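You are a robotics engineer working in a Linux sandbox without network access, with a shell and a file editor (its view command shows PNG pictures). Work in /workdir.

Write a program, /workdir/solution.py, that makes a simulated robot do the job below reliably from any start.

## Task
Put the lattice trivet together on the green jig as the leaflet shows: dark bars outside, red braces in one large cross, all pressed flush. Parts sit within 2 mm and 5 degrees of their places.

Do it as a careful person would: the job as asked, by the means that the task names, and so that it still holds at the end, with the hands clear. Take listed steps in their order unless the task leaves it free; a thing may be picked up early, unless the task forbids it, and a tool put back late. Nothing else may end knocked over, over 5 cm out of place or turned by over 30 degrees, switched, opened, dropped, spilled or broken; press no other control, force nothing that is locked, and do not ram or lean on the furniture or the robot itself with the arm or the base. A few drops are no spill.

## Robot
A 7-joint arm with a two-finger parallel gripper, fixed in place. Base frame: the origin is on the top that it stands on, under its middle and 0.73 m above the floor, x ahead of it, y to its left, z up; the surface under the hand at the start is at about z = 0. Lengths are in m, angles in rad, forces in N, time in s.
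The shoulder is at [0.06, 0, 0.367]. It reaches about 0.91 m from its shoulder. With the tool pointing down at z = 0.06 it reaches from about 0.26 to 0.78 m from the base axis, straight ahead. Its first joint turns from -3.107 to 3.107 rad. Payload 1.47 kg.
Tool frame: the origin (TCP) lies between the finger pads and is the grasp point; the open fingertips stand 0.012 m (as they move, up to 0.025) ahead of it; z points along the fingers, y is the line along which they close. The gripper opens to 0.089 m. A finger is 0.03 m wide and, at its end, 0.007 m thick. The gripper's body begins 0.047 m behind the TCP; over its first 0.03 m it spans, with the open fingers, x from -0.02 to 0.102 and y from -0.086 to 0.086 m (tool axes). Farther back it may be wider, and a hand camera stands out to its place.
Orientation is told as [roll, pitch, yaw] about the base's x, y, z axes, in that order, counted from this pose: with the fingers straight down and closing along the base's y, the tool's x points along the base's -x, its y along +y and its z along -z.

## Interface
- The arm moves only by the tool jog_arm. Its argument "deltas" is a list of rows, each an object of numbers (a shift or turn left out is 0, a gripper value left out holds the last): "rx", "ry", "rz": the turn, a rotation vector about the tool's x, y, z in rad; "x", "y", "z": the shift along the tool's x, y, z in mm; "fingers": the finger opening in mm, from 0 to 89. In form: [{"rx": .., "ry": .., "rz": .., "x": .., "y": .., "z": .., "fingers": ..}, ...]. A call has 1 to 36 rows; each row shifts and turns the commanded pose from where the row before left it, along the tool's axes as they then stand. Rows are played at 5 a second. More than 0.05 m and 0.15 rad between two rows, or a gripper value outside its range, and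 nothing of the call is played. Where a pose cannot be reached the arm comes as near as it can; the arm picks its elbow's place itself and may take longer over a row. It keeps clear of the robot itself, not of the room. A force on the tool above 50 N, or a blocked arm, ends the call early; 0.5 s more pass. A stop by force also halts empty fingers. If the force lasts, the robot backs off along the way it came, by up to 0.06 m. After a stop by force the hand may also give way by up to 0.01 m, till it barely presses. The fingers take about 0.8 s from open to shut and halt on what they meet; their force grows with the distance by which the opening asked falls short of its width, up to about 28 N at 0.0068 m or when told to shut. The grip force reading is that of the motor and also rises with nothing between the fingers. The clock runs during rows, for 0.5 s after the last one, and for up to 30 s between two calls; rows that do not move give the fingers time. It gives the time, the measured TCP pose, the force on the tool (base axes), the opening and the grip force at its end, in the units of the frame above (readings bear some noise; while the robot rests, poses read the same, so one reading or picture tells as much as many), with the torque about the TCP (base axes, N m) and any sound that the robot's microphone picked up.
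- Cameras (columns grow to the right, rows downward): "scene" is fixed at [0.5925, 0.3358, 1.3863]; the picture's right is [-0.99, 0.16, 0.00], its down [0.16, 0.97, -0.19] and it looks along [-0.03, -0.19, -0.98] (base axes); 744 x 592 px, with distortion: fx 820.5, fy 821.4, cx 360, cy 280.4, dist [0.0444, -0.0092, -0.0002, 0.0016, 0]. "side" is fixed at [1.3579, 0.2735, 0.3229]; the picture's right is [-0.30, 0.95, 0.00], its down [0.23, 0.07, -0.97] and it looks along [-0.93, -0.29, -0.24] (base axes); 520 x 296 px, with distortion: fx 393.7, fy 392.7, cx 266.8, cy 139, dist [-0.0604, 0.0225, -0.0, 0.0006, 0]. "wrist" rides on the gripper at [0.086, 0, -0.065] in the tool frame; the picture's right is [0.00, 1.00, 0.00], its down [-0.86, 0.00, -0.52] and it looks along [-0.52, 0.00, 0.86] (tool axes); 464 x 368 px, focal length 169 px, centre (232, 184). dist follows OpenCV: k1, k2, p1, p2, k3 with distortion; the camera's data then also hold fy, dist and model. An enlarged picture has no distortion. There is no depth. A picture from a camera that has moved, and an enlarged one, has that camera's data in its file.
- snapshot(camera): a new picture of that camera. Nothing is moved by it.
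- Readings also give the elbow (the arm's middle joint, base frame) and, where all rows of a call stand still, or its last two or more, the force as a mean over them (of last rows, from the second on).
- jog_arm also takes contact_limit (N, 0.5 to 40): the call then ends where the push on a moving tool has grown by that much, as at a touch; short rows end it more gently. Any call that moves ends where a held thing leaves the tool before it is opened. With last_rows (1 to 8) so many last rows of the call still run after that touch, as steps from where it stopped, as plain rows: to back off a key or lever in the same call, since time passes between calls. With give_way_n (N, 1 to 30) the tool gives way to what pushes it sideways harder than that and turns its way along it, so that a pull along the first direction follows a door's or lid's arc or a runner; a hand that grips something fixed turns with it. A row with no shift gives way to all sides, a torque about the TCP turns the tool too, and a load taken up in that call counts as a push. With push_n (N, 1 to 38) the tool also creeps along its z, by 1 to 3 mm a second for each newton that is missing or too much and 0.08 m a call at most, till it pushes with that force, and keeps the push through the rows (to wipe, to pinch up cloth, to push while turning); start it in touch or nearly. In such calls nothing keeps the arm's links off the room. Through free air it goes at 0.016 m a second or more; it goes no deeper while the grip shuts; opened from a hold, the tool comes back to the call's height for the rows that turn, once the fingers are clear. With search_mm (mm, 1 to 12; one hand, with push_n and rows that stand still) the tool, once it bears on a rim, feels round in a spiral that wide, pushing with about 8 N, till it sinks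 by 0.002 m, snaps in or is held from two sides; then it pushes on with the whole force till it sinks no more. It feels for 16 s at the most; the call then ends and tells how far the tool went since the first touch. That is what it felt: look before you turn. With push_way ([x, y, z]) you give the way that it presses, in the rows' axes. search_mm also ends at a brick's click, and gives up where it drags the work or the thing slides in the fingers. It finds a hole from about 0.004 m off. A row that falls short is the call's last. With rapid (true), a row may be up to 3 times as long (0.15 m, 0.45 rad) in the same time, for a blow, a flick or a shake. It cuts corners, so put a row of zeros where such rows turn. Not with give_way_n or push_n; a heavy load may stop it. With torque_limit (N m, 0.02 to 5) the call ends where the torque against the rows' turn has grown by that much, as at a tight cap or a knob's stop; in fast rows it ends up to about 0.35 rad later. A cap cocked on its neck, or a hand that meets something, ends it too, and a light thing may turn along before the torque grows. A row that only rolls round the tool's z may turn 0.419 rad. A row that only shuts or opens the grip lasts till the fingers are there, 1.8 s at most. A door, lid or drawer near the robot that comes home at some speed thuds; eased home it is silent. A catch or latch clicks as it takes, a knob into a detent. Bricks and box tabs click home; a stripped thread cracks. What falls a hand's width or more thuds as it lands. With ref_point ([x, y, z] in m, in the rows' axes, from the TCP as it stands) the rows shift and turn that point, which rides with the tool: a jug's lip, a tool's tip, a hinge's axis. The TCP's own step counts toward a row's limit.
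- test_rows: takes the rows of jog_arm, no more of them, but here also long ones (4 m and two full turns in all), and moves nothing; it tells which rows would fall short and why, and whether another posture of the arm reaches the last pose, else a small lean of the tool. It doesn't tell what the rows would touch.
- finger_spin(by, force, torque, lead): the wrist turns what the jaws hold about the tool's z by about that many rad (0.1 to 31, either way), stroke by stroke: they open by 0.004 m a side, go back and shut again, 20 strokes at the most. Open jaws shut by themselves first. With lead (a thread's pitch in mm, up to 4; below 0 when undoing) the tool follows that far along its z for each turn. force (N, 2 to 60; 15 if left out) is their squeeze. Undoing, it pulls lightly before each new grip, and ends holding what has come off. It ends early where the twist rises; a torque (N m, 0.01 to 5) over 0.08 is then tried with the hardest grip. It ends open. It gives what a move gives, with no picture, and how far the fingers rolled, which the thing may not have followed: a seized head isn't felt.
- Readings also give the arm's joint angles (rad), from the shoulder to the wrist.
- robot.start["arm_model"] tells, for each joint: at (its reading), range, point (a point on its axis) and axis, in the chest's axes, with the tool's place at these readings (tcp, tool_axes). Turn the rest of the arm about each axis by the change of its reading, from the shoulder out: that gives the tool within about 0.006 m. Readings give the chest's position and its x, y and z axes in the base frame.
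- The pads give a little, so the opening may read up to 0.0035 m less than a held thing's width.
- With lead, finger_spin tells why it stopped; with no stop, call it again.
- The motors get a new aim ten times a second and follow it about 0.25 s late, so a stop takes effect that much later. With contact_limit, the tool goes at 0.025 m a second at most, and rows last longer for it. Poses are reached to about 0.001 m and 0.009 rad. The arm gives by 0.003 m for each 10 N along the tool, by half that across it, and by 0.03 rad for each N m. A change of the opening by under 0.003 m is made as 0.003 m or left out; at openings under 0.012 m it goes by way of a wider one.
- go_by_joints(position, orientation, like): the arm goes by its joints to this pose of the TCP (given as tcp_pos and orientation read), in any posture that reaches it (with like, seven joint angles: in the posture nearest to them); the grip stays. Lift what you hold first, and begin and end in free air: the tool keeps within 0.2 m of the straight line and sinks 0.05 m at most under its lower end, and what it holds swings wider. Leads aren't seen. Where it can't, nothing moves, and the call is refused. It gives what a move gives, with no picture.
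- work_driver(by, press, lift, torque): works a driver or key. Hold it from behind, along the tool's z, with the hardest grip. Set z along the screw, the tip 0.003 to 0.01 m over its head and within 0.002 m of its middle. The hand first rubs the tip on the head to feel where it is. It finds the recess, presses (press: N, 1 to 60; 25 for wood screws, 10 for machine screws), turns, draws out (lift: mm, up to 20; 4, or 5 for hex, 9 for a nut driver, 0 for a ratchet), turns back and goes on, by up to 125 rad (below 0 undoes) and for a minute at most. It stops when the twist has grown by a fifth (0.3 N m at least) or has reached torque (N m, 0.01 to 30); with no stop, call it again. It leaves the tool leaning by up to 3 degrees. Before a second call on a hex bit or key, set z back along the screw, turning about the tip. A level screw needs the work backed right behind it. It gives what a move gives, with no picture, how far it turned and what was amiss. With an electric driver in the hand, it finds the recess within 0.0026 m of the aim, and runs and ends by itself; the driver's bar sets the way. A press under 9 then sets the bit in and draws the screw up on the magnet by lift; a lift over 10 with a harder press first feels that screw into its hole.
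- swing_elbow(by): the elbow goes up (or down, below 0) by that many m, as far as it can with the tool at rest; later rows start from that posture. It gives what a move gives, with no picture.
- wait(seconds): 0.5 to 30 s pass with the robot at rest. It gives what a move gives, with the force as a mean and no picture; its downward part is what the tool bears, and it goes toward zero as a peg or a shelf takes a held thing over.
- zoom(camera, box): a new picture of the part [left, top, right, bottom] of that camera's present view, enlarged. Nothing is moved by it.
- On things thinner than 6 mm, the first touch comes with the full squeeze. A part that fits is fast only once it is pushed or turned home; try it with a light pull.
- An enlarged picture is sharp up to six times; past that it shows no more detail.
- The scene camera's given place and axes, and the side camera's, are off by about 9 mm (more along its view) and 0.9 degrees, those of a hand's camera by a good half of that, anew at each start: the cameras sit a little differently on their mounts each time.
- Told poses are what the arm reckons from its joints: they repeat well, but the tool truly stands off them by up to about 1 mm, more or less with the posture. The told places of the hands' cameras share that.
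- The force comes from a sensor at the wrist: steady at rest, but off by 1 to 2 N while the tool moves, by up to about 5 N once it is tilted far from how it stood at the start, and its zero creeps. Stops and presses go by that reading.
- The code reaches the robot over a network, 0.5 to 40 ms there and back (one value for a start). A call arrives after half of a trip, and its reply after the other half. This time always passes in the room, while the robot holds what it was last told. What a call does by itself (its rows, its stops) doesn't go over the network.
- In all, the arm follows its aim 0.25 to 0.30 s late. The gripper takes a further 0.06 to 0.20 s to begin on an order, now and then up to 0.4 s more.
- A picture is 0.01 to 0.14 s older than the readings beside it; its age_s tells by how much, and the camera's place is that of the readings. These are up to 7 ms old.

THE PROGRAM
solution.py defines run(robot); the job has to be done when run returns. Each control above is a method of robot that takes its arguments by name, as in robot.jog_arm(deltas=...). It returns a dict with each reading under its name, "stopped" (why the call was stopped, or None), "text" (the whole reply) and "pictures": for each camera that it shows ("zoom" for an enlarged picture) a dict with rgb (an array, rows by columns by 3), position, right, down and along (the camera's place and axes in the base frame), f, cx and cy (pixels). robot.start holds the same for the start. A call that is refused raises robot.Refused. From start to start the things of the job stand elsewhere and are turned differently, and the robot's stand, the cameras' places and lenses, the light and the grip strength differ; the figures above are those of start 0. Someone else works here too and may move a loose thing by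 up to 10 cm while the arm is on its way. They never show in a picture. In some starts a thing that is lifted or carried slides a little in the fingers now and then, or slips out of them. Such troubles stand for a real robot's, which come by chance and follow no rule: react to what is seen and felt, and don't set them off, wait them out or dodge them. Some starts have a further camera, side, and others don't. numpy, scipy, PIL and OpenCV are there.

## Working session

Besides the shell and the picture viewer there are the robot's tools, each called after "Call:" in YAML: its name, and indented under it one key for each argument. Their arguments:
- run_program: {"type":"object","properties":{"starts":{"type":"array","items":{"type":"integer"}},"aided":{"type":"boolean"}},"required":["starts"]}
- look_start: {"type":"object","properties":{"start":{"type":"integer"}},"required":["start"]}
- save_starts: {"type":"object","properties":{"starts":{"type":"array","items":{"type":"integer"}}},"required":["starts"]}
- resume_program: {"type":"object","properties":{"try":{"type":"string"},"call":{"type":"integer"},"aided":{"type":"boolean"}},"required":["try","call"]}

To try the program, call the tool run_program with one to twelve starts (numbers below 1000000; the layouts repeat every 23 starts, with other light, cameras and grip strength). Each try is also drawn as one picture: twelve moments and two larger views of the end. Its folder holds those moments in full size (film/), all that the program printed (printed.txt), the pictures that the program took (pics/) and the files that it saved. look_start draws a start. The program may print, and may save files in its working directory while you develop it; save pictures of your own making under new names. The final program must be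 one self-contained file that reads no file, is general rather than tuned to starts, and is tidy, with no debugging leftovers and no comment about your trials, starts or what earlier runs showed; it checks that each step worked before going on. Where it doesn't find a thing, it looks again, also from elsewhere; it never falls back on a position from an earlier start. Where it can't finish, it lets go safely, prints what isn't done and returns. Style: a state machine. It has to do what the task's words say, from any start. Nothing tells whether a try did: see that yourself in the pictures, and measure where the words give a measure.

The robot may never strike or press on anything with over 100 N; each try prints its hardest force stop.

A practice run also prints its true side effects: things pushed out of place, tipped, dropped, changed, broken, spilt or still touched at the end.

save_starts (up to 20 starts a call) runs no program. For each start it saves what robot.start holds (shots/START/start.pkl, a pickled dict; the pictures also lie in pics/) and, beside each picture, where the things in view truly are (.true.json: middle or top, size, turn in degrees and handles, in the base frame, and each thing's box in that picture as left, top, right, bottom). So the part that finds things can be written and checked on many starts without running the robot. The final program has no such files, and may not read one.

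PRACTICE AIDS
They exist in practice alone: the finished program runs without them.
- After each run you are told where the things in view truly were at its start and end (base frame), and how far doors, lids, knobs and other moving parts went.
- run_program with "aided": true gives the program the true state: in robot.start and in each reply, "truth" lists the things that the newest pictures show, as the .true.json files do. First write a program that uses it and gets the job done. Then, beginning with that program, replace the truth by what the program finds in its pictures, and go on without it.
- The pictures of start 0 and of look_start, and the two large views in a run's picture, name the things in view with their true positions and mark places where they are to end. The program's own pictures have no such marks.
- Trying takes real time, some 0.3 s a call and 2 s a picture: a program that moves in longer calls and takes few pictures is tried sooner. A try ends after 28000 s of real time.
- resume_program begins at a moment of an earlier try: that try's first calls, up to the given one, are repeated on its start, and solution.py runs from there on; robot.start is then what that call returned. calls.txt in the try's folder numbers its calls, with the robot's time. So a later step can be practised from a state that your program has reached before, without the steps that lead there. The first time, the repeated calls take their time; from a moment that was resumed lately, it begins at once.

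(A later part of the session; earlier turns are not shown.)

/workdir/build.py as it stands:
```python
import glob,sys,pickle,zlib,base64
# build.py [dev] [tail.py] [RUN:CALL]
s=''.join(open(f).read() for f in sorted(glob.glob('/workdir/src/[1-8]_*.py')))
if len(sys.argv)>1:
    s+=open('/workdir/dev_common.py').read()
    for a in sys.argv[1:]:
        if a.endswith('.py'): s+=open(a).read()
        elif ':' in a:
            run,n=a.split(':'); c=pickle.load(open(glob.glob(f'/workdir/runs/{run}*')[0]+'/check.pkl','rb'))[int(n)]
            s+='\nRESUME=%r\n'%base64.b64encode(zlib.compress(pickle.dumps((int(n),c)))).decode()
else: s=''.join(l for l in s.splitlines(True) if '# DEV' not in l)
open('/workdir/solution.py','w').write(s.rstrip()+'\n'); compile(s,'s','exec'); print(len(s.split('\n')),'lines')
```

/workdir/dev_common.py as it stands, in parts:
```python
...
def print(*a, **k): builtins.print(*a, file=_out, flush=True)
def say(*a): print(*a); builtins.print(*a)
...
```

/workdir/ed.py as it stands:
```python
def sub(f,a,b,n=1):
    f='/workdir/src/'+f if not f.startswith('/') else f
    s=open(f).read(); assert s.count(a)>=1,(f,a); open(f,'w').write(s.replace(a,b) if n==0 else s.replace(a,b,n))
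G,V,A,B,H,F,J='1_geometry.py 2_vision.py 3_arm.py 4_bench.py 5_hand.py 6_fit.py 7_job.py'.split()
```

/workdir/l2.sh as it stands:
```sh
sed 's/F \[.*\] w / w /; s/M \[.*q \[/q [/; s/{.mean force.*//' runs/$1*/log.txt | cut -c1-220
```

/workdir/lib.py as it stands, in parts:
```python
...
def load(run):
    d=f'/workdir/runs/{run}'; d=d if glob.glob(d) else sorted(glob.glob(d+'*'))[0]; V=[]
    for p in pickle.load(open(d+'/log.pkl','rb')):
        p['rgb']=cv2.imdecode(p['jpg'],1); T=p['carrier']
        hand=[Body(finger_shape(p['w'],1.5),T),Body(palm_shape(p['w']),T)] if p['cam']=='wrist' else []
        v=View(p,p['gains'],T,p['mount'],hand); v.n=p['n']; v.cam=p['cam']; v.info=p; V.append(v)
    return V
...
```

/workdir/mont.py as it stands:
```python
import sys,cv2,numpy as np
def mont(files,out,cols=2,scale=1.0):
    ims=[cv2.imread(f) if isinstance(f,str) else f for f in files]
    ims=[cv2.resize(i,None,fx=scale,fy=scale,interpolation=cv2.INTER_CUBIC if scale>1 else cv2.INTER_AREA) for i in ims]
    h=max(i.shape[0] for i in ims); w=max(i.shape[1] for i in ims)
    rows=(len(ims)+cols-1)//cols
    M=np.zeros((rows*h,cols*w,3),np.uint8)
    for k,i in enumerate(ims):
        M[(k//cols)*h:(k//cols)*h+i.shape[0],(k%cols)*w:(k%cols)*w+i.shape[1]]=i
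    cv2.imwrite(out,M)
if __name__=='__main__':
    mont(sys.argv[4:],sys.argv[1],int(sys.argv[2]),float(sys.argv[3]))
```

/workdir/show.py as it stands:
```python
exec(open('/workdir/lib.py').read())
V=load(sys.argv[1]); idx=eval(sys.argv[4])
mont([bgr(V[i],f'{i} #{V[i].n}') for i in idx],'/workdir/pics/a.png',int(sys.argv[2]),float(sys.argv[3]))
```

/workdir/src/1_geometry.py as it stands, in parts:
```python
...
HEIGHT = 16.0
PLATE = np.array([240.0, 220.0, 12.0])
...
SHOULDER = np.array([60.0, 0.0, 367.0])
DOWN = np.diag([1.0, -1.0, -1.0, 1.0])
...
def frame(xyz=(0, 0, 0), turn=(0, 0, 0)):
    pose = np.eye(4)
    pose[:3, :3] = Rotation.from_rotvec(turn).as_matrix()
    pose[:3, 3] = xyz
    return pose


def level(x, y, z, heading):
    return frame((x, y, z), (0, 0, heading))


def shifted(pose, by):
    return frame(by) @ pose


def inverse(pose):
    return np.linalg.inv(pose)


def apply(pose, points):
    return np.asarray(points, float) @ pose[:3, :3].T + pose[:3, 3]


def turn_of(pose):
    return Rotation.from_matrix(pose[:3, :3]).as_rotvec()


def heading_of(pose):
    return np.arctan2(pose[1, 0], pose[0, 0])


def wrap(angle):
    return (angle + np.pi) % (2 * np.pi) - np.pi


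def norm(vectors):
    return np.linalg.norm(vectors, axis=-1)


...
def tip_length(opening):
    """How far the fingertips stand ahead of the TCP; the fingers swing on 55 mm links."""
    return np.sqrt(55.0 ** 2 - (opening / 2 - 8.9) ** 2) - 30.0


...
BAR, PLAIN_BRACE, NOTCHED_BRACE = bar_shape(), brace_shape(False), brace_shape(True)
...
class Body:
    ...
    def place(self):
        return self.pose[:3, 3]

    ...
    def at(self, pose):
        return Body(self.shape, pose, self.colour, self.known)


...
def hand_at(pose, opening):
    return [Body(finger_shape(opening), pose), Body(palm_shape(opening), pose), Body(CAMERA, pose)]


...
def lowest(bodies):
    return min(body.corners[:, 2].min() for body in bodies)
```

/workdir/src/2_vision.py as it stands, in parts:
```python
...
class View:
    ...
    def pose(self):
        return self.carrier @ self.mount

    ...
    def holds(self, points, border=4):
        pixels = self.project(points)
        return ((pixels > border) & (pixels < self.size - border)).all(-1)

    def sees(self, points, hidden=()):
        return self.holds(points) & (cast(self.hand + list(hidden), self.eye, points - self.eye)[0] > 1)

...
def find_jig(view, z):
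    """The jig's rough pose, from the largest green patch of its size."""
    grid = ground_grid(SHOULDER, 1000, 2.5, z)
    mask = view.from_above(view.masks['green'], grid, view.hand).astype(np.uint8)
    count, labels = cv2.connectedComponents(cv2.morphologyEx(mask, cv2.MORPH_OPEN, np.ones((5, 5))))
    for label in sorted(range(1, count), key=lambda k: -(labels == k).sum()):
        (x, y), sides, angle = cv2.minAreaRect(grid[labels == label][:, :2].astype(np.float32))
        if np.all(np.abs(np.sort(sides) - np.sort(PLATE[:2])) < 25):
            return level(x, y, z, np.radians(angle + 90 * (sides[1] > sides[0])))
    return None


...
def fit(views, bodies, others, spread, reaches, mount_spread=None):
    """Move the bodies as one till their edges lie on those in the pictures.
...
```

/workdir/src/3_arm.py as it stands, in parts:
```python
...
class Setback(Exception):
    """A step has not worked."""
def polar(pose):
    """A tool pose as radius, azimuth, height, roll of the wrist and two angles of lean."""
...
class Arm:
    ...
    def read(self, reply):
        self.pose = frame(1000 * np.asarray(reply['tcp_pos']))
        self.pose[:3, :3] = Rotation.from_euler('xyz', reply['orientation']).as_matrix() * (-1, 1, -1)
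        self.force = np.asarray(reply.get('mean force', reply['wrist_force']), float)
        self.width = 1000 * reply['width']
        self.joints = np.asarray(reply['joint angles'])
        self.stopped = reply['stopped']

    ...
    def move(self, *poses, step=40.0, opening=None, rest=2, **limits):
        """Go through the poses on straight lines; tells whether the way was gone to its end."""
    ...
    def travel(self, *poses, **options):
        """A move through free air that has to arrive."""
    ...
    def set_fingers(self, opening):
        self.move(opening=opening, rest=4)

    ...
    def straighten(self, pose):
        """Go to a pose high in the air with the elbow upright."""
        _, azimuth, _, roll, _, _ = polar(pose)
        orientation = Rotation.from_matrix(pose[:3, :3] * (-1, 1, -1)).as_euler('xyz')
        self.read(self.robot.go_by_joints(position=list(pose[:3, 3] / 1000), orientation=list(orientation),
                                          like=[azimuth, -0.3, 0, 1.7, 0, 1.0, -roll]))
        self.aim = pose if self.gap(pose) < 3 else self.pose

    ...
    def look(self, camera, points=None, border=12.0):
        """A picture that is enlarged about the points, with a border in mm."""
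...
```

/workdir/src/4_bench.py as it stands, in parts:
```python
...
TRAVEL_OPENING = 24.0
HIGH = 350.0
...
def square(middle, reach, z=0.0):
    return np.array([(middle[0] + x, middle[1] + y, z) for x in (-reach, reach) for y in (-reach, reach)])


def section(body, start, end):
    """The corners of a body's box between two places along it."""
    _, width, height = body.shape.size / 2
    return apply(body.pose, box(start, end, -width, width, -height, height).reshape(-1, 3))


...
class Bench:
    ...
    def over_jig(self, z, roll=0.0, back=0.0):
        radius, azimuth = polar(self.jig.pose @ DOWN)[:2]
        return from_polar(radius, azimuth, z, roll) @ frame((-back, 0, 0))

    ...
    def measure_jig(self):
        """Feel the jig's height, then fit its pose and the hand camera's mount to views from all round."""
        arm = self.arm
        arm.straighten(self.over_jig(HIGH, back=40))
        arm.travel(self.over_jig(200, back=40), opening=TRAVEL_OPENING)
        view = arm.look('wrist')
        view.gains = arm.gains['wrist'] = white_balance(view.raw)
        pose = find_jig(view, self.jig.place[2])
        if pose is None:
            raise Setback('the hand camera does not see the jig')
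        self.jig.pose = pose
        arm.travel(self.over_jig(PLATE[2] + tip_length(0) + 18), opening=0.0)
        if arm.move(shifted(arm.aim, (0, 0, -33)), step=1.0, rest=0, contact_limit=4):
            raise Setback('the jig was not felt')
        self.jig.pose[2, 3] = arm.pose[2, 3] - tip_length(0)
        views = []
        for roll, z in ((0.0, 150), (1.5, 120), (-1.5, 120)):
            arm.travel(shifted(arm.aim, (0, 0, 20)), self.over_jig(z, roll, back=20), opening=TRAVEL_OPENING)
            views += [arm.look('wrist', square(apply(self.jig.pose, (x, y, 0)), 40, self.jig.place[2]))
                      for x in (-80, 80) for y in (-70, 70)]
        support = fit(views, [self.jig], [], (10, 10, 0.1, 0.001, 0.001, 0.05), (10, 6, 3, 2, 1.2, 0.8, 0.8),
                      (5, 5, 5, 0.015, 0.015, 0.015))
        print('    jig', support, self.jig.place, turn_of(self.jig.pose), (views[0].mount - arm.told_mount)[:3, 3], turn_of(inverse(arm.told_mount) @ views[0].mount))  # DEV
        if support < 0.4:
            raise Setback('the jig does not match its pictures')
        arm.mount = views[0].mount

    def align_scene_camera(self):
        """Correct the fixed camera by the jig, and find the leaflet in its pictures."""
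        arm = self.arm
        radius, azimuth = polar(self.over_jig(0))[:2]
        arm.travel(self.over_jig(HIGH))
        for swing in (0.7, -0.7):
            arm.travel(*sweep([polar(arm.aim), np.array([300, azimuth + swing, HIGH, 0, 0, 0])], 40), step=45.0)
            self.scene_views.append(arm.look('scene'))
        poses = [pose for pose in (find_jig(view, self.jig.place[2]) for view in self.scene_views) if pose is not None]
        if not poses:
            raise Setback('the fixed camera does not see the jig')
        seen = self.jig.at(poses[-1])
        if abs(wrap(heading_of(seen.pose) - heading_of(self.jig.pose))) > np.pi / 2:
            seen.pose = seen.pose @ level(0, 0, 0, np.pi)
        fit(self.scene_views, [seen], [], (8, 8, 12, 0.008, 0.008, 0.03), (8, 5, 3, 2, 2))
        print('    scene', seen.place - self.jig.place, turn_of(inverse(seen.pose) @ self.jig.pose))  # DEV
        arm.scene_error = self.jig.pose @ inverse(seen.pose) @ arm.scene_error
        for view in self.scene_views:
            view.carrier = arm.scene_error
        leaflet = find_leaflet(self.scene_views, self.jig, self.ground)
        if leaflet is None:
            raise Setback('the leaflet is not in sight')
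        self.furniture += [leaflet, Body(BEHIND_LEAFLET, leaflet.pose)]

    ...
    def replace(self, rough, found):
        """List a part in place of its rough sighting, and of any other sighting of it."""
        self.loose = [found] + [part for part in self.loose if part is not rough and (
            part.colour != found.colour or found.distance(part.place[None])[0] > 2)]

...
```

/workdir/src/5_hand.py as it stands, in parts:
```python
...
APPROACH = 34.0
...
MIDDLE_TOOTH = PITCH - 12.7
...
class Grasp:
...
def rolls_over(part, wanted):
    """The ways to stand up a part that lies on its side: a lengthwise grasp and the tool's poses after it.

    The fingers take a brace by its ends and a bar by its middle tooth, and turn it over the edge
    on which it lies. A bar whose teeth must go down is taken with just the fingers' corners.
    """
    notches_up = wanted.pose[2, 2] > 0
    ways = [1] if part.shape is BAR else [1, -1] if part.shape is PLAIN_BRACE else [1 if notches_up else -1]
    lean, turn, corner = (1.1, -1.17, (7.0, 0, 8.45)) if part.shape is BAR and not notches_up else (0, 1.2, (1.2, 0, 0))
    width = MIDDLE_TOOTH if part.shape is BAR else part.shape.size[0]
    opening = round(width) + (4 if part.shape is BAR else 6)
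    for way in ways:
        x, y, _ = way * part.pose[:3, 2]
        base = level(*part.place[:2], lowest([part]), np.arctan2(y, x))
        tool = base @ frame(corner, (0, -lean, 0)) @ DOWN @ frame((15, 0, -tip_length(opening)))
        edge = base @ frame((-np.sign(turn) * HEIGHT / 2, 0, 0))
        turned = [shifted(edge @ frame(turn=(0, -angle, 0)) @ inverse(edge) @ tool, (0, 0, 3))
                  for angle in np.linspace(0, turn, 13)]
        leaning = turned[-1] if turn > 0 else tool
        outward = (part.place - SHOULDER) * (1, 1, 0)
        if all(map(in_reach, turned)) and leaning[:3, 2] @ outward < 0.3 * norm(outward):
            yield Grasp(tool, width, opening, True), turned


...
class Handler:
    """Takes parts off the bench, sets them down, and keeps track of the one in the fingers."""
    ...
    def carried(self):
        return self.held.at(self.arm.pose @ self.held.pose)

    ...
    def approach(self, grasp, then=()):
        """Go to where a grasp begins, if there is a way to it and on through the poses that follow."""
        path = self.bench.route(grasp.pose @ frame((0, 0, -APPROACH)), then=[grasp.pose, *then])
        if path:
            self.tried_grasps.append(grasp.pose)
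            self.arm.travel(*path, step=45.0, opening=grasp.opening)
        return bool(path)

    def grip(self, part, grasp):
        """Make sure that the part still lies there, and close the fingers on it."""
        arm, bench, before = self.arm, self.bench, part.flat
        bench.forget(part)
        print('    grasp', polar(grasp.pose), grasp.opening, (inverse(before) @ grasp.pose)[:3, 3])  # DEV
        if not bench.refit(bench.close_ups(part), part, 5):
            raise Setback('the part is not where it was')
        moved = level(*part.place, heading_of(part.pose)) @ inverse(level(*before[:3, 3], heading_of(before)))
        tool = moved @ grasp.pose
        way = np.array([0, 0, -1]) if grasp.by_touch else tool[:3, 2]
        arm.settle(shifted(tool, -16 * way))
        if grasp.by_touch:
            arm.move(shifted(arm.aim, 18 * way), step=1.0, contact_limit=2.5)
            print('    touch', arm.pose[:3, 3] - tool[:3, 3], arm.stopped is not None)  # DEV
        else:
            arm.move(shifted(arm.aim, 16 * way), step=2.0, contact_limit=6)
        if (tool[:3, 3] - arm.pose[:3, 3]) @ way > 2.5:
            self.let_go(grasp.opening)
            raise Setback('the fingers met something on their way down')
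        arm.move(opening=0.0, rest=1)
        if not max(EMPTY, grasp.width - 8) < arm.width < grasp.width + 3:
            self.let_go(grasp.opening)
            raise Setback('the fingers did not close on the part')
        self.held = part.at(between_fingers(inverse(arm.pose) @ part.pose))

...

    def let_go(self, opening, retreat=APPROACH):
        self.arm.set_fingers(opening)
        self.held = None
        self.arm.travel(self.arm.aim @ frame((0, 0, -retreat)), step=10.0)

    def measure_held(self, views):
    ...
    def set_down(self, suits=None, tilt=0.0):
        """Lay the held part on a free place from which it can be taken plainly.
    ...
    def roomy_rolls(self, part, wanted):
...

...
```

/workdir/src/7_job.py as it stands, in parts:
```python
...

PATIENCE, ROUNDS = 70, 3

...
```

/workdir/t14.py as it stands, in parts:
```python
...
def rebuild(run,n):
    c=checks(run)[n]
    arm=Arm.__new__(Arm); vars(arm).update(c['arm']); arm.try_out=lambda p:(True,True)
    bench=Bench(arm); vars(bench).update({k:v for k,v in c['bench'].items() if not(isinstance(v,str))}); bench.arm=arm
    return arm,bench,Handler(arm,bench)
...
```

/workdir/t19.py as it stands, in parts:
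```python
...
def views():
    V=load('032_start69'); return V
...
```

```bash
cd /workdir && cat tail_cycle.py; cat > e.py <<'EOF'
from ed import *
sub(B,'''        support = fit(views, [self.jig], [], (10, 10, 0.1, 0.001, 0.001, 0.05), (10, 6, 3, 2, 1.2, 0.8, 0.8),
                      (5, 5, 5, 0.015, 0.015, 0.015))
        print('    jig', support, self.jig.place, turn_of(self.jig.pose), (views[0].mount - arm.told_mount)[:3, 3], turn_of(inverse(arm.told_mount) @ views[0].mount))  # DEV
        if support < 0.4:
            raise Setback('the jig does not match its pictures')
        arm.mount = views[0].mount
''','''        for turn in (0, np.pi / 2):
            jig = self.jig.at(self.jig.pose @ level(0, 0, 0, turn))
            for view in views:
                view.mount = arm.mount
            support = fit(views, [jig], [], (10, 10, 0.1, 0.001, 0.001, 0.05),
                          (32, 22, 15, 10, 6, 3, 2, 1.2, 0.8, 0.8), (5, 5, 5, 0.015, 0.015, 0.015))
            print('    jig', support, jig.place, turn_of(jig.pose), (views[0].mount - arm.told_mount)[:3, 3], turn_of(inverse(arm.told_mount) @ views[0].mount))  # DEV
            if support > 0.72:
                self.jig, arm.mount = jig, views[0].mount
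                return
        raise Setback('the jig does not match its pictures')
''')
sub(B,'''        arm.travel(self.over_jig(200, back=40), opening=TRAVEL_OPENING)
''','''        arm.travel(self.over_jig(250, back=30), opening=TRAVEL_OPENING)
''')
sub(B,'''        seen = self.jig.at(poses[-1])
        if abs(wrap(heading_of(seen.pose) - heading_of(self.jig.pose))) > np.pi / 2:
            seen.pose = seen.pose @ level(0, 0, 0, np.pi)
''','''        quarters = round((heading_of(self.jig.pose) - heading_of(poses[-1])) / (np.pi / 2))
        seen = self.jig.at(poses[-1] @ level(0, 0, 0, quarters * np.pi / 2))
''')
sub(V,"np.sort(PLATE[:2])) < 25)","np.sort(PLATE[:2])) < 40)")
sub(H,"opening = round(width) + (4 if part.shape is BAR else 6)","opening = round(width) + 6")
sub(H,'''                self.let_go(grasp.opening)
                return True
        return False

    def rake''','''                leans_on_fingers = turned[-1][2, 2] < grasp.pose[2, 2]
                self.let_go(grasp.opening, aside=9 * leans_on_fingers)
                return True
        return False

    def rake''')
sub(H,'''    def let_go(self, opening, retreat=APPROACH):
        self.arm.set_fingers(opening)
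        self.held = None
        self.arm.travel(self.arm.aim @ frame((0, 0, -retreat)), step=10.0)
''','''    def let_go(self, opening, retreat=APPROACH, aside=0.0):
        """Open the fingers and draw them back; first `aside`, if the part has yet to settle where they are."""
        self.arm.set_fingers(opening)
        self.held = None
        if aside:
            self.arm.travel(self.arm.aim @ frame((aside, 0, -3)), step=1.5)
        self.arm.travel(self.arm.aim @ frame((0, 0, -retreat)), step=10.0)
''')
sub(J,"PATIENCE, ROUNDS = 70, 3","PATIENCE, ROUNDS = 140, 3")
EOF
python3 e.py; cat > t.py <<'EOF'
exec(open('t14.py').read().split("if __name__")[0])
arm,bench,h=rebuild('032_start72',558)
for z,back in ((200,40),(250,40),(250,30),(250,10),(280,20)):
    out=[]
    for turn in (0,np.pi/4):
        az=polar(bench.jig.pose@DOWN)[1]
        jig=level(*bench.jig.place,az+turn)
        lens=arm.lens('wrist',bench.over_jig(z,back=back)); lens.hand=hand_at(lens.carrier,24)[:2]
        ok=[d for d in range(-120,121,10) if lens.holds(apply(shifted(jig,d*np.array([np.cos(az),np.sin(az),0])),square((0,0),118))).all()]
        vis=[d for d in range(-120,121,10) if lens.sees(apply(shifted(jig,d*np.array([np.cos(az),np.sin(az),0])),square((0,0),118))).all()]
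        out.append(((ok[0],ok[-1]) if ok else None,(vis[0],vis[-1]) if vis else None))
    print(z,back,out)
EOF
python3 t.py
```

```text
def main(job, state):
    """stand the part up, tip it over again, and so on"""
    def until(*stops):
        nonlocal state
        for _ in range(14):
            if state in stops: return True
            print('STATE', state.__name__, 0)
            try: state = state()
            except Setback as e: print('Setback:', e); state = job.recover
        return False
    for cycle in range(CYCLES):
        if not until(job.insert): say('failed'); return
        say('stood up; tipping')
        job.handler.set_down(tilt=0.85 * (-1) ** cycle) or say('no place')
        state = job.choose
CYCLES = 6Traceback (most recent call last):
  File "/workdir/t.py", line 8, in <module>
    lens=arm.lens('wrist',bench.over_jig(z,back=back)); lens.hand=hand_at(lens.carrier,24)[:2]
  File "<string>", line 795, in lens
AttributeError: 'Arm' object has no attribute 'first_pictures'
```

```bash
cd /workdir && python3 - <<'EOF'
s=open('t14.py').read()
s=s.replace("arm.try_out=lambda p:(True,True)","arm.try_out=lambda p:(True,True); arm.first_pictures={k:dict(p,rgb=np.zeros(p['shape'],np.uint8)) for k,p in c['first'].items()}")
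open('t14.py','w').write(s)
EOF
python3 t.py
```

```text
200 40 [((-120, -10), (-120, -10)), ((-120, -60), (-120, -60))]
250 40 [((-120, 10), (-120, 10)), ((-120, -40), (-120, -40))]
250 30 [((-120, 20), (-120, 20)), ((-120, -30), (-120, -30))]
250 10 [((-120, 40), (-110, 40)), ((-120, -10), (-120, -10))]
280 20 [((-120, 30), (-120, 30)), ((-120, -10), (-120, -10))]
```

```bash
cd /workdir && sed -i 's/for z,back in .*/for z,back in ((250,0),(250,-20),(250,-40),(230,-40),(250,-60)):/' t.py && python3 t.py
```

```text
250 0 [((-120, 50), (-100, 50)), ((-120, 0), (-120, 0))]
250 -20 [((-120, 70), (-80, 70)), ((-120, 20), (-120, 20))]
250 -40 [((-120, 90), (-60, 90)), ((-120, 40), (-120, 40))]
230 -40 [((-120, 80), (-60, 80)), ((-120, 30), (-120, 30))]
250 -60 [((-120, 110), (-40, 110)), ((-120, 60), (-120, 60))]
```

```bash
cd /workdir && cat > e.py <<'EOF'
from ed import *
sub(B,'''        arm.straighten(self.over_jig(HIGH, back=40))
        arm.travel(self.over_jig(250, back=30), opening=TRAVEL_OPENING)
''','''        arm.straighten(self.over_jig(HIGH))
        arm.travel(self.over_jig(250, back=-50), opening=TRAVEL_OPENING)
''')
sub(B,'''        arm.travel(self.over_jig(PLATE[2] + tip_length(0) + 18), opening=0.0)
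''','''        arm.travel(self.over_jig(150), self.over_jig(PLATE[2] + tip_length(0) + 18), opening=0.0)
''')
EOF
python3 e.py; sed -i 's/CYCLES = 6/CYCLES = 9/' tail_cycle.py; python3 build.py dev tail_cycle.py 032_start72:558
```

```text
1998 lines
```

Call:
resume_program:
  try: "032_start72"
  call: 558

```text
start 72: the program ran to its end; ended at 895 s after 58 calls; force stops 0; side effects: none; picture: runs/033_start72/film.png
truly, at the start (base frame, m): 
truly, at the end (base frame, m): dark lattice bar middle [0.5, 0.08, 0.02], turned 180.0 degrees; dark lattice bar middle [0.578, 0.002, 0.02], turned 90.0 degrees; pale lattice bar middle [0.5, 0.028, 0.02], turned 0.0 degrees; pale lattice bar middle [0.526, 0.002, 0.02], turned -90.0 degrees; pale lattice bar middle [0.5, -0.024, 0.02], turned 180.0 degrees; pale lattice bar middle [0.45, 0.232, 0.008], turned -149.0 degrees; dark lattice bar middle [0.5, -0.076, 0.02], turned -180.0 degrees; dark lattice bar middle [0.422, 0.002, 0.02], turned 90.0 degrees; corner brace middle [0.66, 0.15, 0.008], turned -173.0 degrees; corner brace middle [0.737, 0.196, 0.008], turned -165.0 degrees; corner brace middle [0.741, -0.099, 0.008], turned 12.0 degrees; corner brace middle [0.799, -0.202, 0.008], turned 26.0 degrees; notched centre brace middle [0.323, -0.154, 0.008], turned -134.0 degrees; notched centre brace middle [0.162, -0.093, 0.008], turned 150.0 degrees
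failed
placed 7 real 62 cpu 5 calls 616 pics 19 t 894
```

```bash
cd /workdir; ./l2.sh 033_start72 | grep "Setback\|grasp\|touch \[\|rolled\|  id\|stood\|fail\|place" | cut -c1-150
```

```text
    grasp [450.054   0.489  32.507   1.586   1.1     0.017] 45 [ 0.    -6.954 26.383]
    touch [-0.197  0.924 -0.432] True
    rolled -0.23505865520714764 1.0875378835474567 [-0.01  -0.392 -0.92  10.577] True
    id light [455.8 218.    6.2] [0.217 0.177 0.127 0.055]
    grasp [451.994   0.488  31.802   1.599   1.1     0.031] 45 [-0.21  -6.954 25.573]
    touch [0.126 1.091 0.341] True
    rolled 1.2454219479924244 2.090509128403232 [-0.002 -0.391 -0.92  11.274] True
    id light [456.9 220.2   6.3] [0.233 0.173 0.131 0.042]
    grasp [454.129   0.491  32.579   1.616   1.099   0.05 ] 45 [-0.037 -6.954 26.239]
    touch [ 0.012 -0.511  0.086] True
    rolled -1.5550336522172348 1.0532809140733423 [-0.009 -0.389 -0.921  9.151] True
    id light [452.6 230.2   5.5] [0.143 0.223 0.024 0.155]
failed
placed 7 real 62 cpu 5 calls 616 pics 19 t 894
```

```bash
cd /workdir && cat > tail_roll.py <<'EOF'

def roll_over(self, part, wanted):
    arm = self.arm
    for grasp, turned in self.roomy_rolls(part, wanted):
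        if self.approach(grasp, turned):
            self.grip(part, grasp)
            def snap(): arm.look('wrist', section(self.carried, -45, 45), 8)
            snap()
            poses = [arm.aim @ inverse(grasp.pose) @ pose for pose in turned]
            arm.travel(*poses[:7]); snap()
            arm.travel(*poses[7:]); snap()
            arm.move(shifted(arm.aim, (0, 0, -6)), step=0.5, contact_limit=2); snap()
            print('    rolled', lowest([self.carried]) - self.bench.ground)
            self.bench.loose.append(Body(part.shape, self.carried.flat, part.colour))
            arm.set_fingers(grasp.opening); snap()
            self.let_go(grasp.opening, aside=9)
            return True
    return False
Handler.roll_over = roll_over
def main(job, state):
    n = 0
    for _ in range(12):
        if state == job.roll_over: n += 1
        if n > 2 or state == job.insert: break
        state = state()
EOF
python3 build.py dev tail_roll.py 032_start72:558
```

```text
2007 lines
```

Call:
resume_program:
  try: "032_start72"
  call: 558

```text
start 72: the program ran to its end; ended at 885 s after 65 calls; force stops 0; side effects: kumiko high2 is still touched; picture: runs/034_start72/film.png
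truly, at the start (base frame, m): 
truly, at the end (base frame, m): dark lattice bar middle [0.5, 0.08, 0.02], turned 180.0 degrees; dark lattice bar middle [0.578, 0.002, 0.02], turned 90.0 degrees; pale lattice bar middle [0.5, 0.028, 0.02], turned 0.0 degrees; pale lattice bar middle [0.526, 0.002, 0.02], turned -90.0 degrees; pale lattice bar middle [0.5, -0.024, 0.02], turned 180.0 degrees; pale lattice bar middle [0.45, 0.231, 0.038], turned -150.0 degrees; dark lattice bar middle [0.5, -0.076, 0.02], turned -180.0 degrees; dark lattice bar middle [0.422, 0.002, 0.02], turned 90.0 degrees; corner brace middle [0.66, 0.15, 0.008], turned -173.0 degrees; corner brace middle [0.737, 0.196, 0.008], turned -165.0 degrees; corner brace middle [0.741, -0.099, 0.008], turned 12.0 degrees; corner brace middle [0.799, -0.202, 0.008], turned 26.0 degrees; notched centre brace middle [0.323, -0.154, 0.008], turned -134.0 degrees; notched centre brace middle [0.162, -0.093, 0.008], turned 150.0 degrees
placed 7 real 66 cpu 4 calls 623 pics 28 t 884
```

```bash
cd /workdir && ./l2.sh 034_start72 | cut -c1-170; python3 - <<'EOF'
exec(open('/workdir/lib.py').read())
print([(i,v.n) for i,v in enumerate(load('034_start72'))])
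EOF
python3 show.py 034_start72 3 1 "6,7,8,9,10,11"
```

```text
   #559 wai n0 {'seconds': 0.5} [457.2 219.1  64.8]  w 24.8 q [ 0.7  0.5 -0.2  2.3  0.2  0.4 -0.1] t 804.6  
   #561 jog n15  [246.  235.2 349.6]  w 24.8 q [ 1.  -0.6 -0.1  2.5 -0.   1.2  0. ] t 808.3  
CHECKPOINT 565
   #567 jog n24  [472.4 184.8  47.4]  w 44.9 q [ 0.4  1.  -0.4  1.8  1.2  1.6 -2.9] t 814.4  
    grasp [450.054   0.489  32.507   1.586   1.1     0.017] 45 [ 0.    -6.954 26.383]
    refit light 0.97 0.057 1.0 [1.144 0.796 0.115]
   #570 jog n20  [458.  213.5  48.8]  w 44.9 q [ 0.4  1.  -0.4  1.8  1.3  1.5 -2.9] t 819.3  
   #571 jog n20 {'contact_limit': 2.5} [458.6 213.6  31.9]  w 45.1 q [ 0.4  1.  -0.4  1.8  1.3  1.5 -2.9] t 823.8 stopped in row 20: touch 
    touch [ 0.156  1.438 -0.722] True
   #572 jog n1  [458.5 213.5  32.1]  w 39.6 q [ 0.4  1.  -0.4  1.8  1.3  1.5 -2.9] t 825.0  
   #574 jog n9  [449.  231.4  38.3]  w 39.6 q [ 0.9  0.7 -0.6  2.1  1.2  0.9 -2.7] t 827.5  
   #576 jog n8  [439.5 247.9  28.6]  w 39.6 q [ 1.4  0.8 -0.7  2.2  1.   0.5 -2.1] t 829.7  
   #578 jog n14 {'contact_limit': 2} [439.9 247.8  26.8]  w 39.6 q [ 1.4  0.8 -0.7  2.2  1.   0.5 -2.1] t 831.3 stopped in row 5: touch 
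    rolled 1.3413331578584788
   #580 jog n4  [439.9 247.7  26.8]  w 44.4 q [ 1.4  0.8 -0.7  2.2  1.   0.5 -2.1] t 833.2  
   #582 jog n4  [439.9 247.7  26.8]  w 44.4 q [ 1.4  0.8 -0.7  2.2  1.   0.5 -2.1] t 834.6  
   #583 jog n9  [435.5 255.7  29. ]  w 44.4 q [ 1.4  0.8 -0.7  2.2  1.   0.5 -2.1] t 837.0  
   #584 jog n6  [434.4 257.3  63.4]  w 44.4 q [ 1.5  0.7 -0.8  2.2  0.9  0.6 -2. ] t 838.8  
CHECKPOINT 584
   #586 jog n6  [442.3 239.4  93.9]  w 23.6 q [ 1.5  0.6 -0.9  2.3  0.8  0.6 -2.1] t 840.6  
    id light [456.1 219.5   6.3] [0.228 0.168 0.134 0.043]
CHECKPOINT 589
   #591 jog n15  [475.4 188.3  48.1]  w 44.4 q [ 0.4  1.  -0.5  1.7  1.2  1.6 -2.9] t 845.4  
    grasp [452.903   0.491  32.56    1.594   1.1     0.025] 45 [-0.035 -6.954 26.246]
    refit light 0.98 0.048 1.0 [ 0.439  0.202 -0.171]
   #594 jog n19  [460.1 213.1  49.1]  w 44.4 q [ 0.5  1.  -0.4  1.8  1.3  1.6 -2.9] t 850.0  
   #595 jog n20 {'contact_limit': 2.5} [460.1 213.5  32.4]  w 44.4 q [ 0.4  1.  -0.4  1.8  1.3  1.6 -2.9] t 854.4 stopped in row 19: touch 
    touch [ 0.19  -0.111  0.01 ] True
   #596 jog n1  [460.2 213.5  32.5]  w 39.6 q [ 0.4  1.  -0.4  1.8  1.3  1.6 -2.9] t 855.6  
   #598 jog n9  [450.5 232.1  38.1]  w 39.6 q [ 0.9  0.7 -0.6  2.1  1.2  1.  -2.7] t 858.0  
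   #600 jog n8  [441.  247.4  29. ]  w 39.6 q [ 1.4  0.8 -0.7  2.2  1.   0.5 -2.1] t 860.2  
   #602 jog n14 {'contact_limit': 2} [440.9 247.7  27. ]  w 39.6 q [ 1.4  0.8 -0.7  2.2  1.   0.5 -2.1] t 862.1 stopped in row 6: touch 
    rolled 0.24640358733820023
   #604 jog n4  [440.9 247.7  27. ]  w 44.4 q [ 1.4  0.8 -0.7  2.2  1.   0.5 -2.1] t 863.7  
   #606 jog n4  [440.9 247.7  27. ]  w 44.4 q [ 1.4  0.8 -0.7  2.2  1.   0.5 -2.1] t 865.2  
   #607 jog n9  [436.8 255.3  28.7]  w 44.4 q [ 1.4  0.8 -0.7  2.2  1.   0.5 -2.1] t 867.5  
   #608 jog n6  [435.8 257.1  63.2]  w 44.4 q [ 1.5  0.7 -0.8  2.2  0.9  0.6 -2. ] t 869.3  
CHECKPOINT 608
   #610 jog n6  [441.8 237.8  93. ]  w 23.6 q [ 1.5  0.6 -0.9  2.3  0.9  0.6 -2.1] t 871.2  
    id light [451.  230.5   5.3] [0.144 0.237 0.026 0.168]
CHECKPOINT 613
   #615 jog n15  [453.  234.1  68.3]  w 23.6 q [ 1.6  0.9 -1.   2.2  1.1  0.8 -0.7] t 875.9  
    grasp [457.057   0.537  33.719  -0.013  -0.      0.001] 24 [ 3.     0.001 25.423]
    refit light 1.0 0.001 1.0 [-0.389 -0.608  0.099]
   #618 jog n12  [452.6 232.9  49.5]  w 23.6 q [ 1.5  0.9 -0.9  2.2  1.2  0.8 -0.8] t 879.2  
   #619 jog n10 {'contact_limit': 6} [453.1 232.5  33.5]  w 23.6 q [ 1.5  0.9 -0.9  2.2  1.2  0.7 -0.8] t 881.8  
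   #620 jog n1  [453.1 232.6  33.5]  w 12.0 q [ 1.5  0.9 -0.9  2.2  1.2  0.7 -0.8] t 883.0  
   #621 jog n7  [452.6 232.5  63.7]  w 12.0 q [ 1.6  0.9 -1.   2.2  1.2  0.8 -0.8] t 884.9  
    held same  1.0 0.99 -0.28 ends 1.0 [-3.209  0.249 24.509] d [ 0.19   0.249 -0.595] [  0.02    3.032 -11.779]
placed 7 real 66 cpu 4 calls 623 pics 28 t 884
[(0, 562), (1, 563), (2, 564), (3, 565), (4, 568), (5, 569), (6, 573), (7, 575), (8, 577), (9, 579), (10, 581), (11, 587), (12, 588), (13, 589), (14, 592), (15, 593), (16, 597), (17, 599), (18, 601), (19, 603), (20, 605), (21, 611), (22, 612), (23, 613), (24, 616), (25, 617), (26, 622), (27, 623)]
```

View /workdir/pics/a.png

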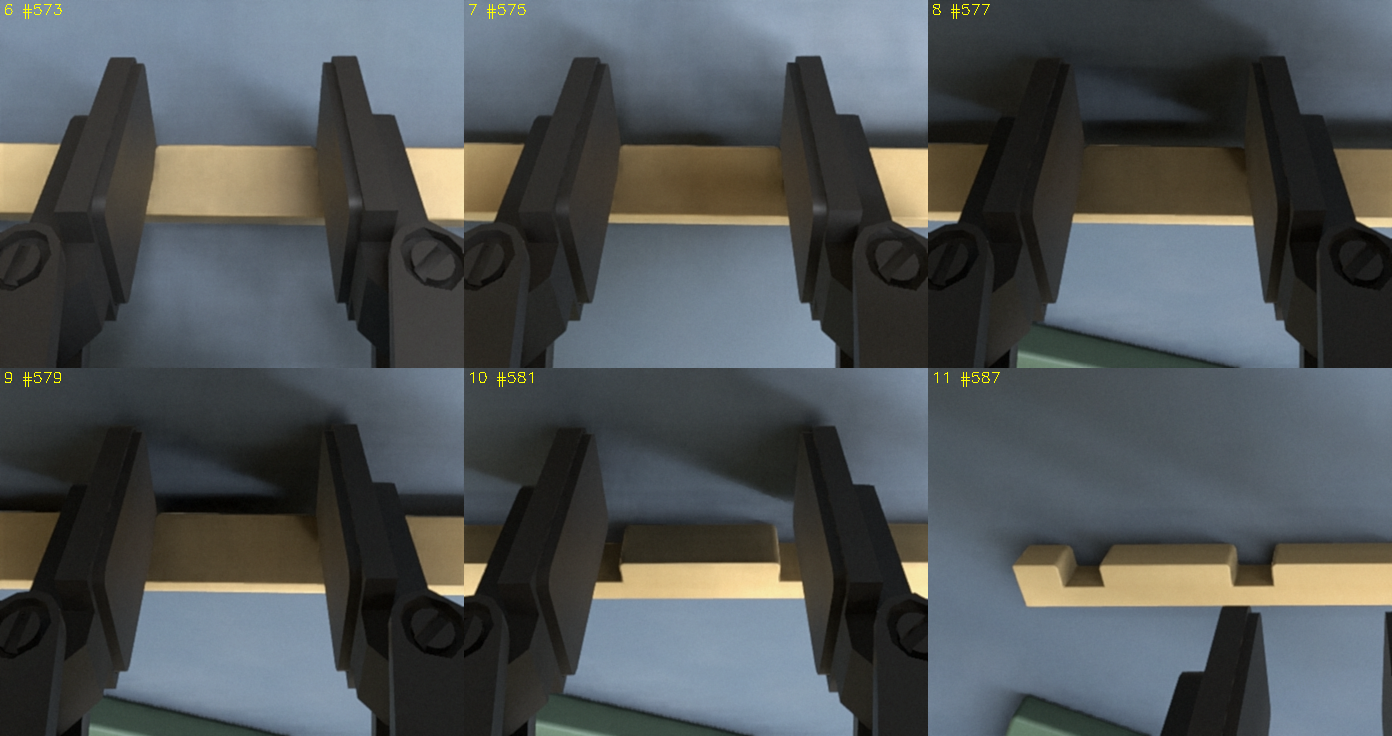

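```bash
cd /workdir && grep -h "#57[1248] \|#580 \|#59[568] \|#60[024] " runs/034_start72/log.txt | cut -c1-130
cat > tail_roll.py <<'EOF'

VAR = [dict(turn=-1.28), dict(lean=1.17, turn=-1.3, corner=(7, 0, 9.0)), dict(lean=1.17, turn=-1.26, corner=(7.5, 0, 8.8))]
P = {}
def rolls_over(part, wanted):
    lean, turn, corner = P.get('lean', 1.1), P.get('turn', -1.17), P.get('corner', (7.0, 0, 8.45))
    width, opening = MIDDLE_TOOTH, 45
    x, y, _ = part.pose[:3, 2]
    base = level(*part.place[:2], lowest([part]), np.arctan2(y, x))
    tool = base @ frame(corner, (0, -lean, 0)) @ DOWN @ frame((15, 0, -tip_length(opening)))
    edge = base @ frame((-np.sign(turn) * HEIGHT / 2, 0, 0))
    turned = [shifted(edge @ frame(turn=(0, -angle, 0)) @ inverse(edge) @ tool, (0, 0, 3)) for angle in np.linspace(0, turn, 13)]
    turned = [shifted(p, (0, 0, max(0, base[2, 3] + 3 - lowest(hand_at(p, 40)[:1])))) for p in turned]
    outward = (part.place - SHOULDER) * (1, 1, 0)
    if all(map(in_reach, turned)) and tool[:3, 2] @ outward < 0.3 * norm(outward):
        yield Grasp(tool, width, opening, True), turned
def main(job, state):
    n, res, last = 0, [[] for _ in VAR], None
    for _ in range(400):
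        if state in (job.roll_over, job.insert) and last is not None:
            res[last].append(int(state == job.insert)); print('RES', res); last = None
        if state == job.insert:
            job.handler.set_down(tilt=0.85 * (-1) ** n) or say('no place'); state = job.choose
        if state == job.roll_over:
            if n >= 18: break
            P.clear(); P.update(VAR[n % len(VAR)]); job.handler.tried_grasps = []
        was = state
        try: state = state()
        except Setback as e:
            print('Setback:', e); state = job.recover
            if was == job.roll_over: res[n % len(VAR)].append('x'); n += 1
        if was == job.roll_over and state == job.choose: last = n % len(VAR); n += 1
    say(res)
EOF
python3 build.py dev tail_roll.py 032_start72:558
```

```text
   #571 jog n20 {'contact_limit': 2.5} [458.6 213.6  31.9] F [0.2, -0.1, 0.6] w 45.1 M [0.05, 0.07, 0.04] q [ 0.4  1.  -0.4  1.8  
   #572 jog n1  [458.5 213.5  32.1] F [0.3, -0.5, 0.2] w 39.6 M [0.04, 0.02, 0.0] q [ 0.4  1.  -0.4  1.8  1.3  1.5 -2.9] t 825.0  
   #574 jog n9  [449.  231.4  38.3] F [0.2, -0.3, 0.0] w 39.6 M [0.04, 0.03, 0.0] q [ 0.9  0.7 -0.6  2.1  1.2  0.9 -2.7] t 827.5  
   #578 jog n14 {'contact_limit': 2} [439.9 247.8  26.8] F [0.4, -0.1, 0.6] w 39.6 M [0.02, 0.1, -0.01] q [ 1.4  0.8 -0.7  2.2  1.
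   #580 jog n4  [439.9 247.7  26.8] F [0.2, -0.3, 0.2] w 44.4 M [0.05, 0.03, 0.0] q [ 1.4  0.8 -0.7  2.2  1.   0.5 -2.1] t 833.2  
   #595 jog n20 {'contact_limit': 2.5} [460.1 213.5  32.4] F [0.2, -0.8, 0.6] w 44.4 M [0.0, -0.02, 0.0] q [ 0.4  1.  -0.4  1.8  1
   #596 jog n1  [460.2 213.5  32.5] F [0.5, -0.9, 0.5] w 39.6 M [0.02, -0.01, 0.02] q [ 0.4  1.  -0.4  1.8  1.3  1.6 -2.9] t 855.6
   #598 jog n9  [450.5 232.1  38.1] F [0.2, -0.3, -0.3] w 39.6 M [0.07, 0.03, 0.0] q [ 0.9  0.7 -0.6  2.1  1.2  1.  -2.7] t 858.0 
   #600 jog n8  [441.  247.4  29. ] F [0.5, -0.3, -0.2] w 39.6 M [0.06, 0.07, 0.0] q [ 1.4  0.8 -0.7  2.2  1.   0.5 -2.1] t 860.2 
   #602 jog n14 {'contact_limit': 2} [440.9 247.7  27. ] F [0.3, -0.7, 0.2] w 39.6 M [0.11, 0.04, 0.0] q [ 1.4  0.8 -0.7  2.2  1. 
   #604 jog n4  [440.9 247.7  27. ] F [0.3, -0.6, 0.1] w 44.4 M [0.11, 0.05, 0.0] q [ 1.4  0.8 -0.7  2.2  1.   0.5 -2.1] t 863.7  
2014 lines
```

Call:
resume_program:
  try: "032_start72"
  call: 558

```text
start 72: the program ran to its end; ended at 1735 s after 597 calls; force stops 0; side effects: none; picture: runs/035_start72/film.png
truly, at the start (base frame, m): 
truly, at the end (base frame, m): dark lattice bar middle [0.5, 0.08, 0.02], turned 180.0 degrees; dark lattice bar middle [0.578, 0.002, 0.02], turned 90.0 degrees; pale lattice bar middle [0.5, 0.028, 0.02], turned 0.0 degrees; pale lattice bar middle [0.526, 0.002, 0.02], turned -90.0 degrees; pale lattice bar middle [0.5, -0.024, 0.02], turned 180.0 degrees; pale lattice bar middle [0.435, 0.25, 0.006], turned -146.0 degrees; dark lattice bar middle [0.5, -0.076, 0.02], turned -180.0 degrees; dark lattice bar middle [0.422, 0.002, 0.02], turned 90.0 degrees; corner brace middle [0.66, 0.15, 0.008], turned -173.0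 degrees; corner brace middle [0.737, 0.196, 0.008], turned -165.0 degrees; corner brace middle [0.741, -0.099, 0.008], turned 12.0 degrees; corner brace middle [0.799, -0.202, 0.008], turned 26.0 degrees; notched centre brace middle [0.323, -0.154, 0.008], turned -134.0 degrees; notched centre brace middle [0.162, -0.093, 0.008], turned 150.0 degrees
[[0, 0, 0, 0, 0, 0], [1, 1, 1, 0, 1, 1], [1, 1, 1, 1, 1, 1]]
placed 7 real 612 cpu 52 calls 1155 pics 199 t 1735
```

```bash
cd /workdir; ./l2.sh 035_start72 | grep "Setback\|touch \[\|rolled\|RES\|] 45 " | cut -c1-110
```

```text
    grasp [450.054   0.489  32.507   1.586   1.1     0.017] 45 [ 0.    -6.954 26.383]
    touch [-0.345  1.294 -0.627] True
    rolled 4.086331461232184 0.2583337535008017 [-0.003 -0.288 -0.958 13.887] True
RES [[0], [], []]
    grasp [450.082   0.585  32.023   1.59    1.17    0.022] 45 [-0.    -8.594 25.899]
    touch [-0.209  0.318 -0.224] True
    rolled 1.2107023715586003 0.07174828139930334 [-0.004 -0.27  -0.963 11.046] True
RES [[0], [1], []]
    grasp [450.539   0.575  32.028   1.605   1.169   0.04 ] 45 [ 0.002 -8.094 25.687]
    touch [-0.496  0.293 -0.363] True
    rolled 0.6191383380613242 0.13869799927035054 [-0.003 -0.306 -0.952 10.488] True
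RES [[0], [1], [1]]
    grasp [449.97    0.634  32.691  -1.589  -1.1     0.02 ] 45 [-0.014  6.954 26.328]
    touch [ 1.098  0.212 -0.632] True
    rolled 3.0764320500829268 0.13085382627004272 [-0.003  0.287 -0.958 12.875] True
RES [[0, 0], [1], [1]]
    grasp [450.045   0.636  32.091  -1.586  -1.17    0.018] 45 [-0.07   8.594 25.626]
    touch [ 0.8  -0.6  -0.38] True
    rolled 2.2375375684350676 0.1297150195004928 [-0.     0.268 -0.963 11.677] True
RES [[0, 0], [1, 1], [1]]
    grasp [489.345   0.433  32.067  -1.593  -1.17    0.026] 45 [-0.012  8.094 25.651]
    touch [ 0.736 -0.056 -0.515] True
    rolled 1.365510148079144 0.9944568387182695 [-0.     0.309 -0.951 10.951] True
RES [[0, 0], [1, 1], [1, 1]]
    grasp [451.098   0.575  32.784   1.604   1.099   0.037] 45 [-0.001 -6.954 26.378]
    touch [-0.127  0.008 -0.42 ] True
    rolled 3.122087148331172 0.2620321529513543 [-0.001 -0.283 -0.959 12.712] True
RES [[0, 0, 0], [1, 1], [1, 1]]
    grasp [451.756   0.575  32.064   1.61    1.169   0.046] 45 [-0.027 -8.594 25.792]
    touch [ 0.125  0.634 -0.245] True
    rolled 1.850621905150037 0.37174828139930405 [-0.004 -0.265 -0.964 11.665] True
RES [[0, 0, 0], [1, 1, 1], [1, 1]]
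    grasp [451.234   0.577  32.111   1.6     1.169   0.035] 45 [-0.003 -8.094 25.686]
    touch [-0.075 -0.154  0.075] True
    rolled -0.10807794680674121 0.27343407412500476 [-0.005 -0.307 -0.952  9.959] True
RES [[0, 0, 0], [1, 1, 1], [1, 1, 1]]
    grasp [449.815   0.634  32.678  -1.588  -1.1     0.019] 45 [-0.024  6.954 26.289]
    touch [-0.379 -1.274 -0.795] True
    rolled 3.5345168608577406 0.21000192350879665 [ 0.003  0.285 -0.958 13.326] True
RES [[0, 0, 0, 0], [1, 1, 1], [1, 1, 1]]
    grasp [447.837   0.628  32.128  -1.582  -1.17    0.013] 45 [ 0.049  8.594 25.709]
    touch [ 1.223 -0.893 -0.657] False
    rolled 2.7412504946253904 0.17723063682309892 [ 0.002  0.267 -0.964 12.372] True
RES [[0, 0, 0, 0], [1, 1, 1, 0], [1, 1, 1]]
    grasp [447.88    0.618  31.97   -1.566  -1.17   -0.005] 45 [ 0.025  8.094 25.598]
    touch [ 0.586 -0.648 -0.481] True
    rolled 0.9692409058917448 0.16878600832133195 [-0.     0.306 -0.952 10.547] True
RES [[0, 0, 0, 0], [1, 1, 1, 0], [1, 1, 1, 1]]
    grasp [450.456   0.576  32.718   1.612   1.099   0.045] 45 [ 0.001 -6.954 26.377]
    touch [-0.091 -0.643 -0.011] True
    rolled 1.9998308909299745 0.17287369006935727 [-0.003 -0.283 -0.959 11.783] True
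RES [[0, 0, 0, 0, 0], [1, 1, 1, 0], [1, 1, 1, 1]]
    grasp [451.53    0.575  32.14    1.621   1.169   0.058] 45 [-0.066 -8.594 25.641]
    touch [-0.353  1.061 -0.356] False
    rolled 2.734757530630061 0.4006462890042446 [-0.002 -0.265 -0.964 12.358] True
RES [[0, 0, 0, 0, 0], [1, 1, 1, 0, 1], [1, 1, 1, 1]]
    grasp [451.378   0.57   32.112   1.612   1.169   0.048] 45 [ 0.    -8.094 25.696]
    touch [ 0.194 -0.239 -0.122] True
    rolled -0.6069405443613594 0.20667275782532535 [-0.009 -0.305 -0.952  9.843] True
RES [[0, 0, 0, 0, 0], [1, 1, 1, 0, 1], [1, 1, 1, 1, 1]]
    grasp [450.212   0.635  32.813  -1.591  -1.1     0.023] 45 [-0.012  6.954 26.337]
    touch [ 0.221  0.202 -0.547] True
    rolled 2.2431246749024183 0.1479591072879547 [-0.007  0.288 -0.958 12.431] True
RES [[0, 0, 0, 0, 0, 0], [1, 1, 1, 0, 1], [1, 1, 1, 1, 1]]
    grasp [449.398   0.635  31.768  -1.584  -1.17    0.016] 45 [-0.145  8.594 25.332]
    touch [ 0.377 -0.311  0.397] True
    rolled 1.1545521158870908 0.22416504271827442 [-0.002  0.271 -0.963 10.798] True
RES [[0, 0, 0, 0, 0, 0], [1, 1, 1, 0, 1, 1], [1, 1, 1, 1, 1]]
    grasp [490.59    0.435  31.984  -1.595  -1.17    0.028] 45 [-0.002  8.094 25.688]
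    touch [ 0.574 -0.791 -0.636] True
    rolled 1.4586339159668444 0.3050502827206376 [-0.     0.304 -0.953 11.028] True
RES [[0, 0, 0, 0, 0, 0], [1, 1, 1, 0, 1, 1], [1, 1, 1, 1, 1, 1]]
```

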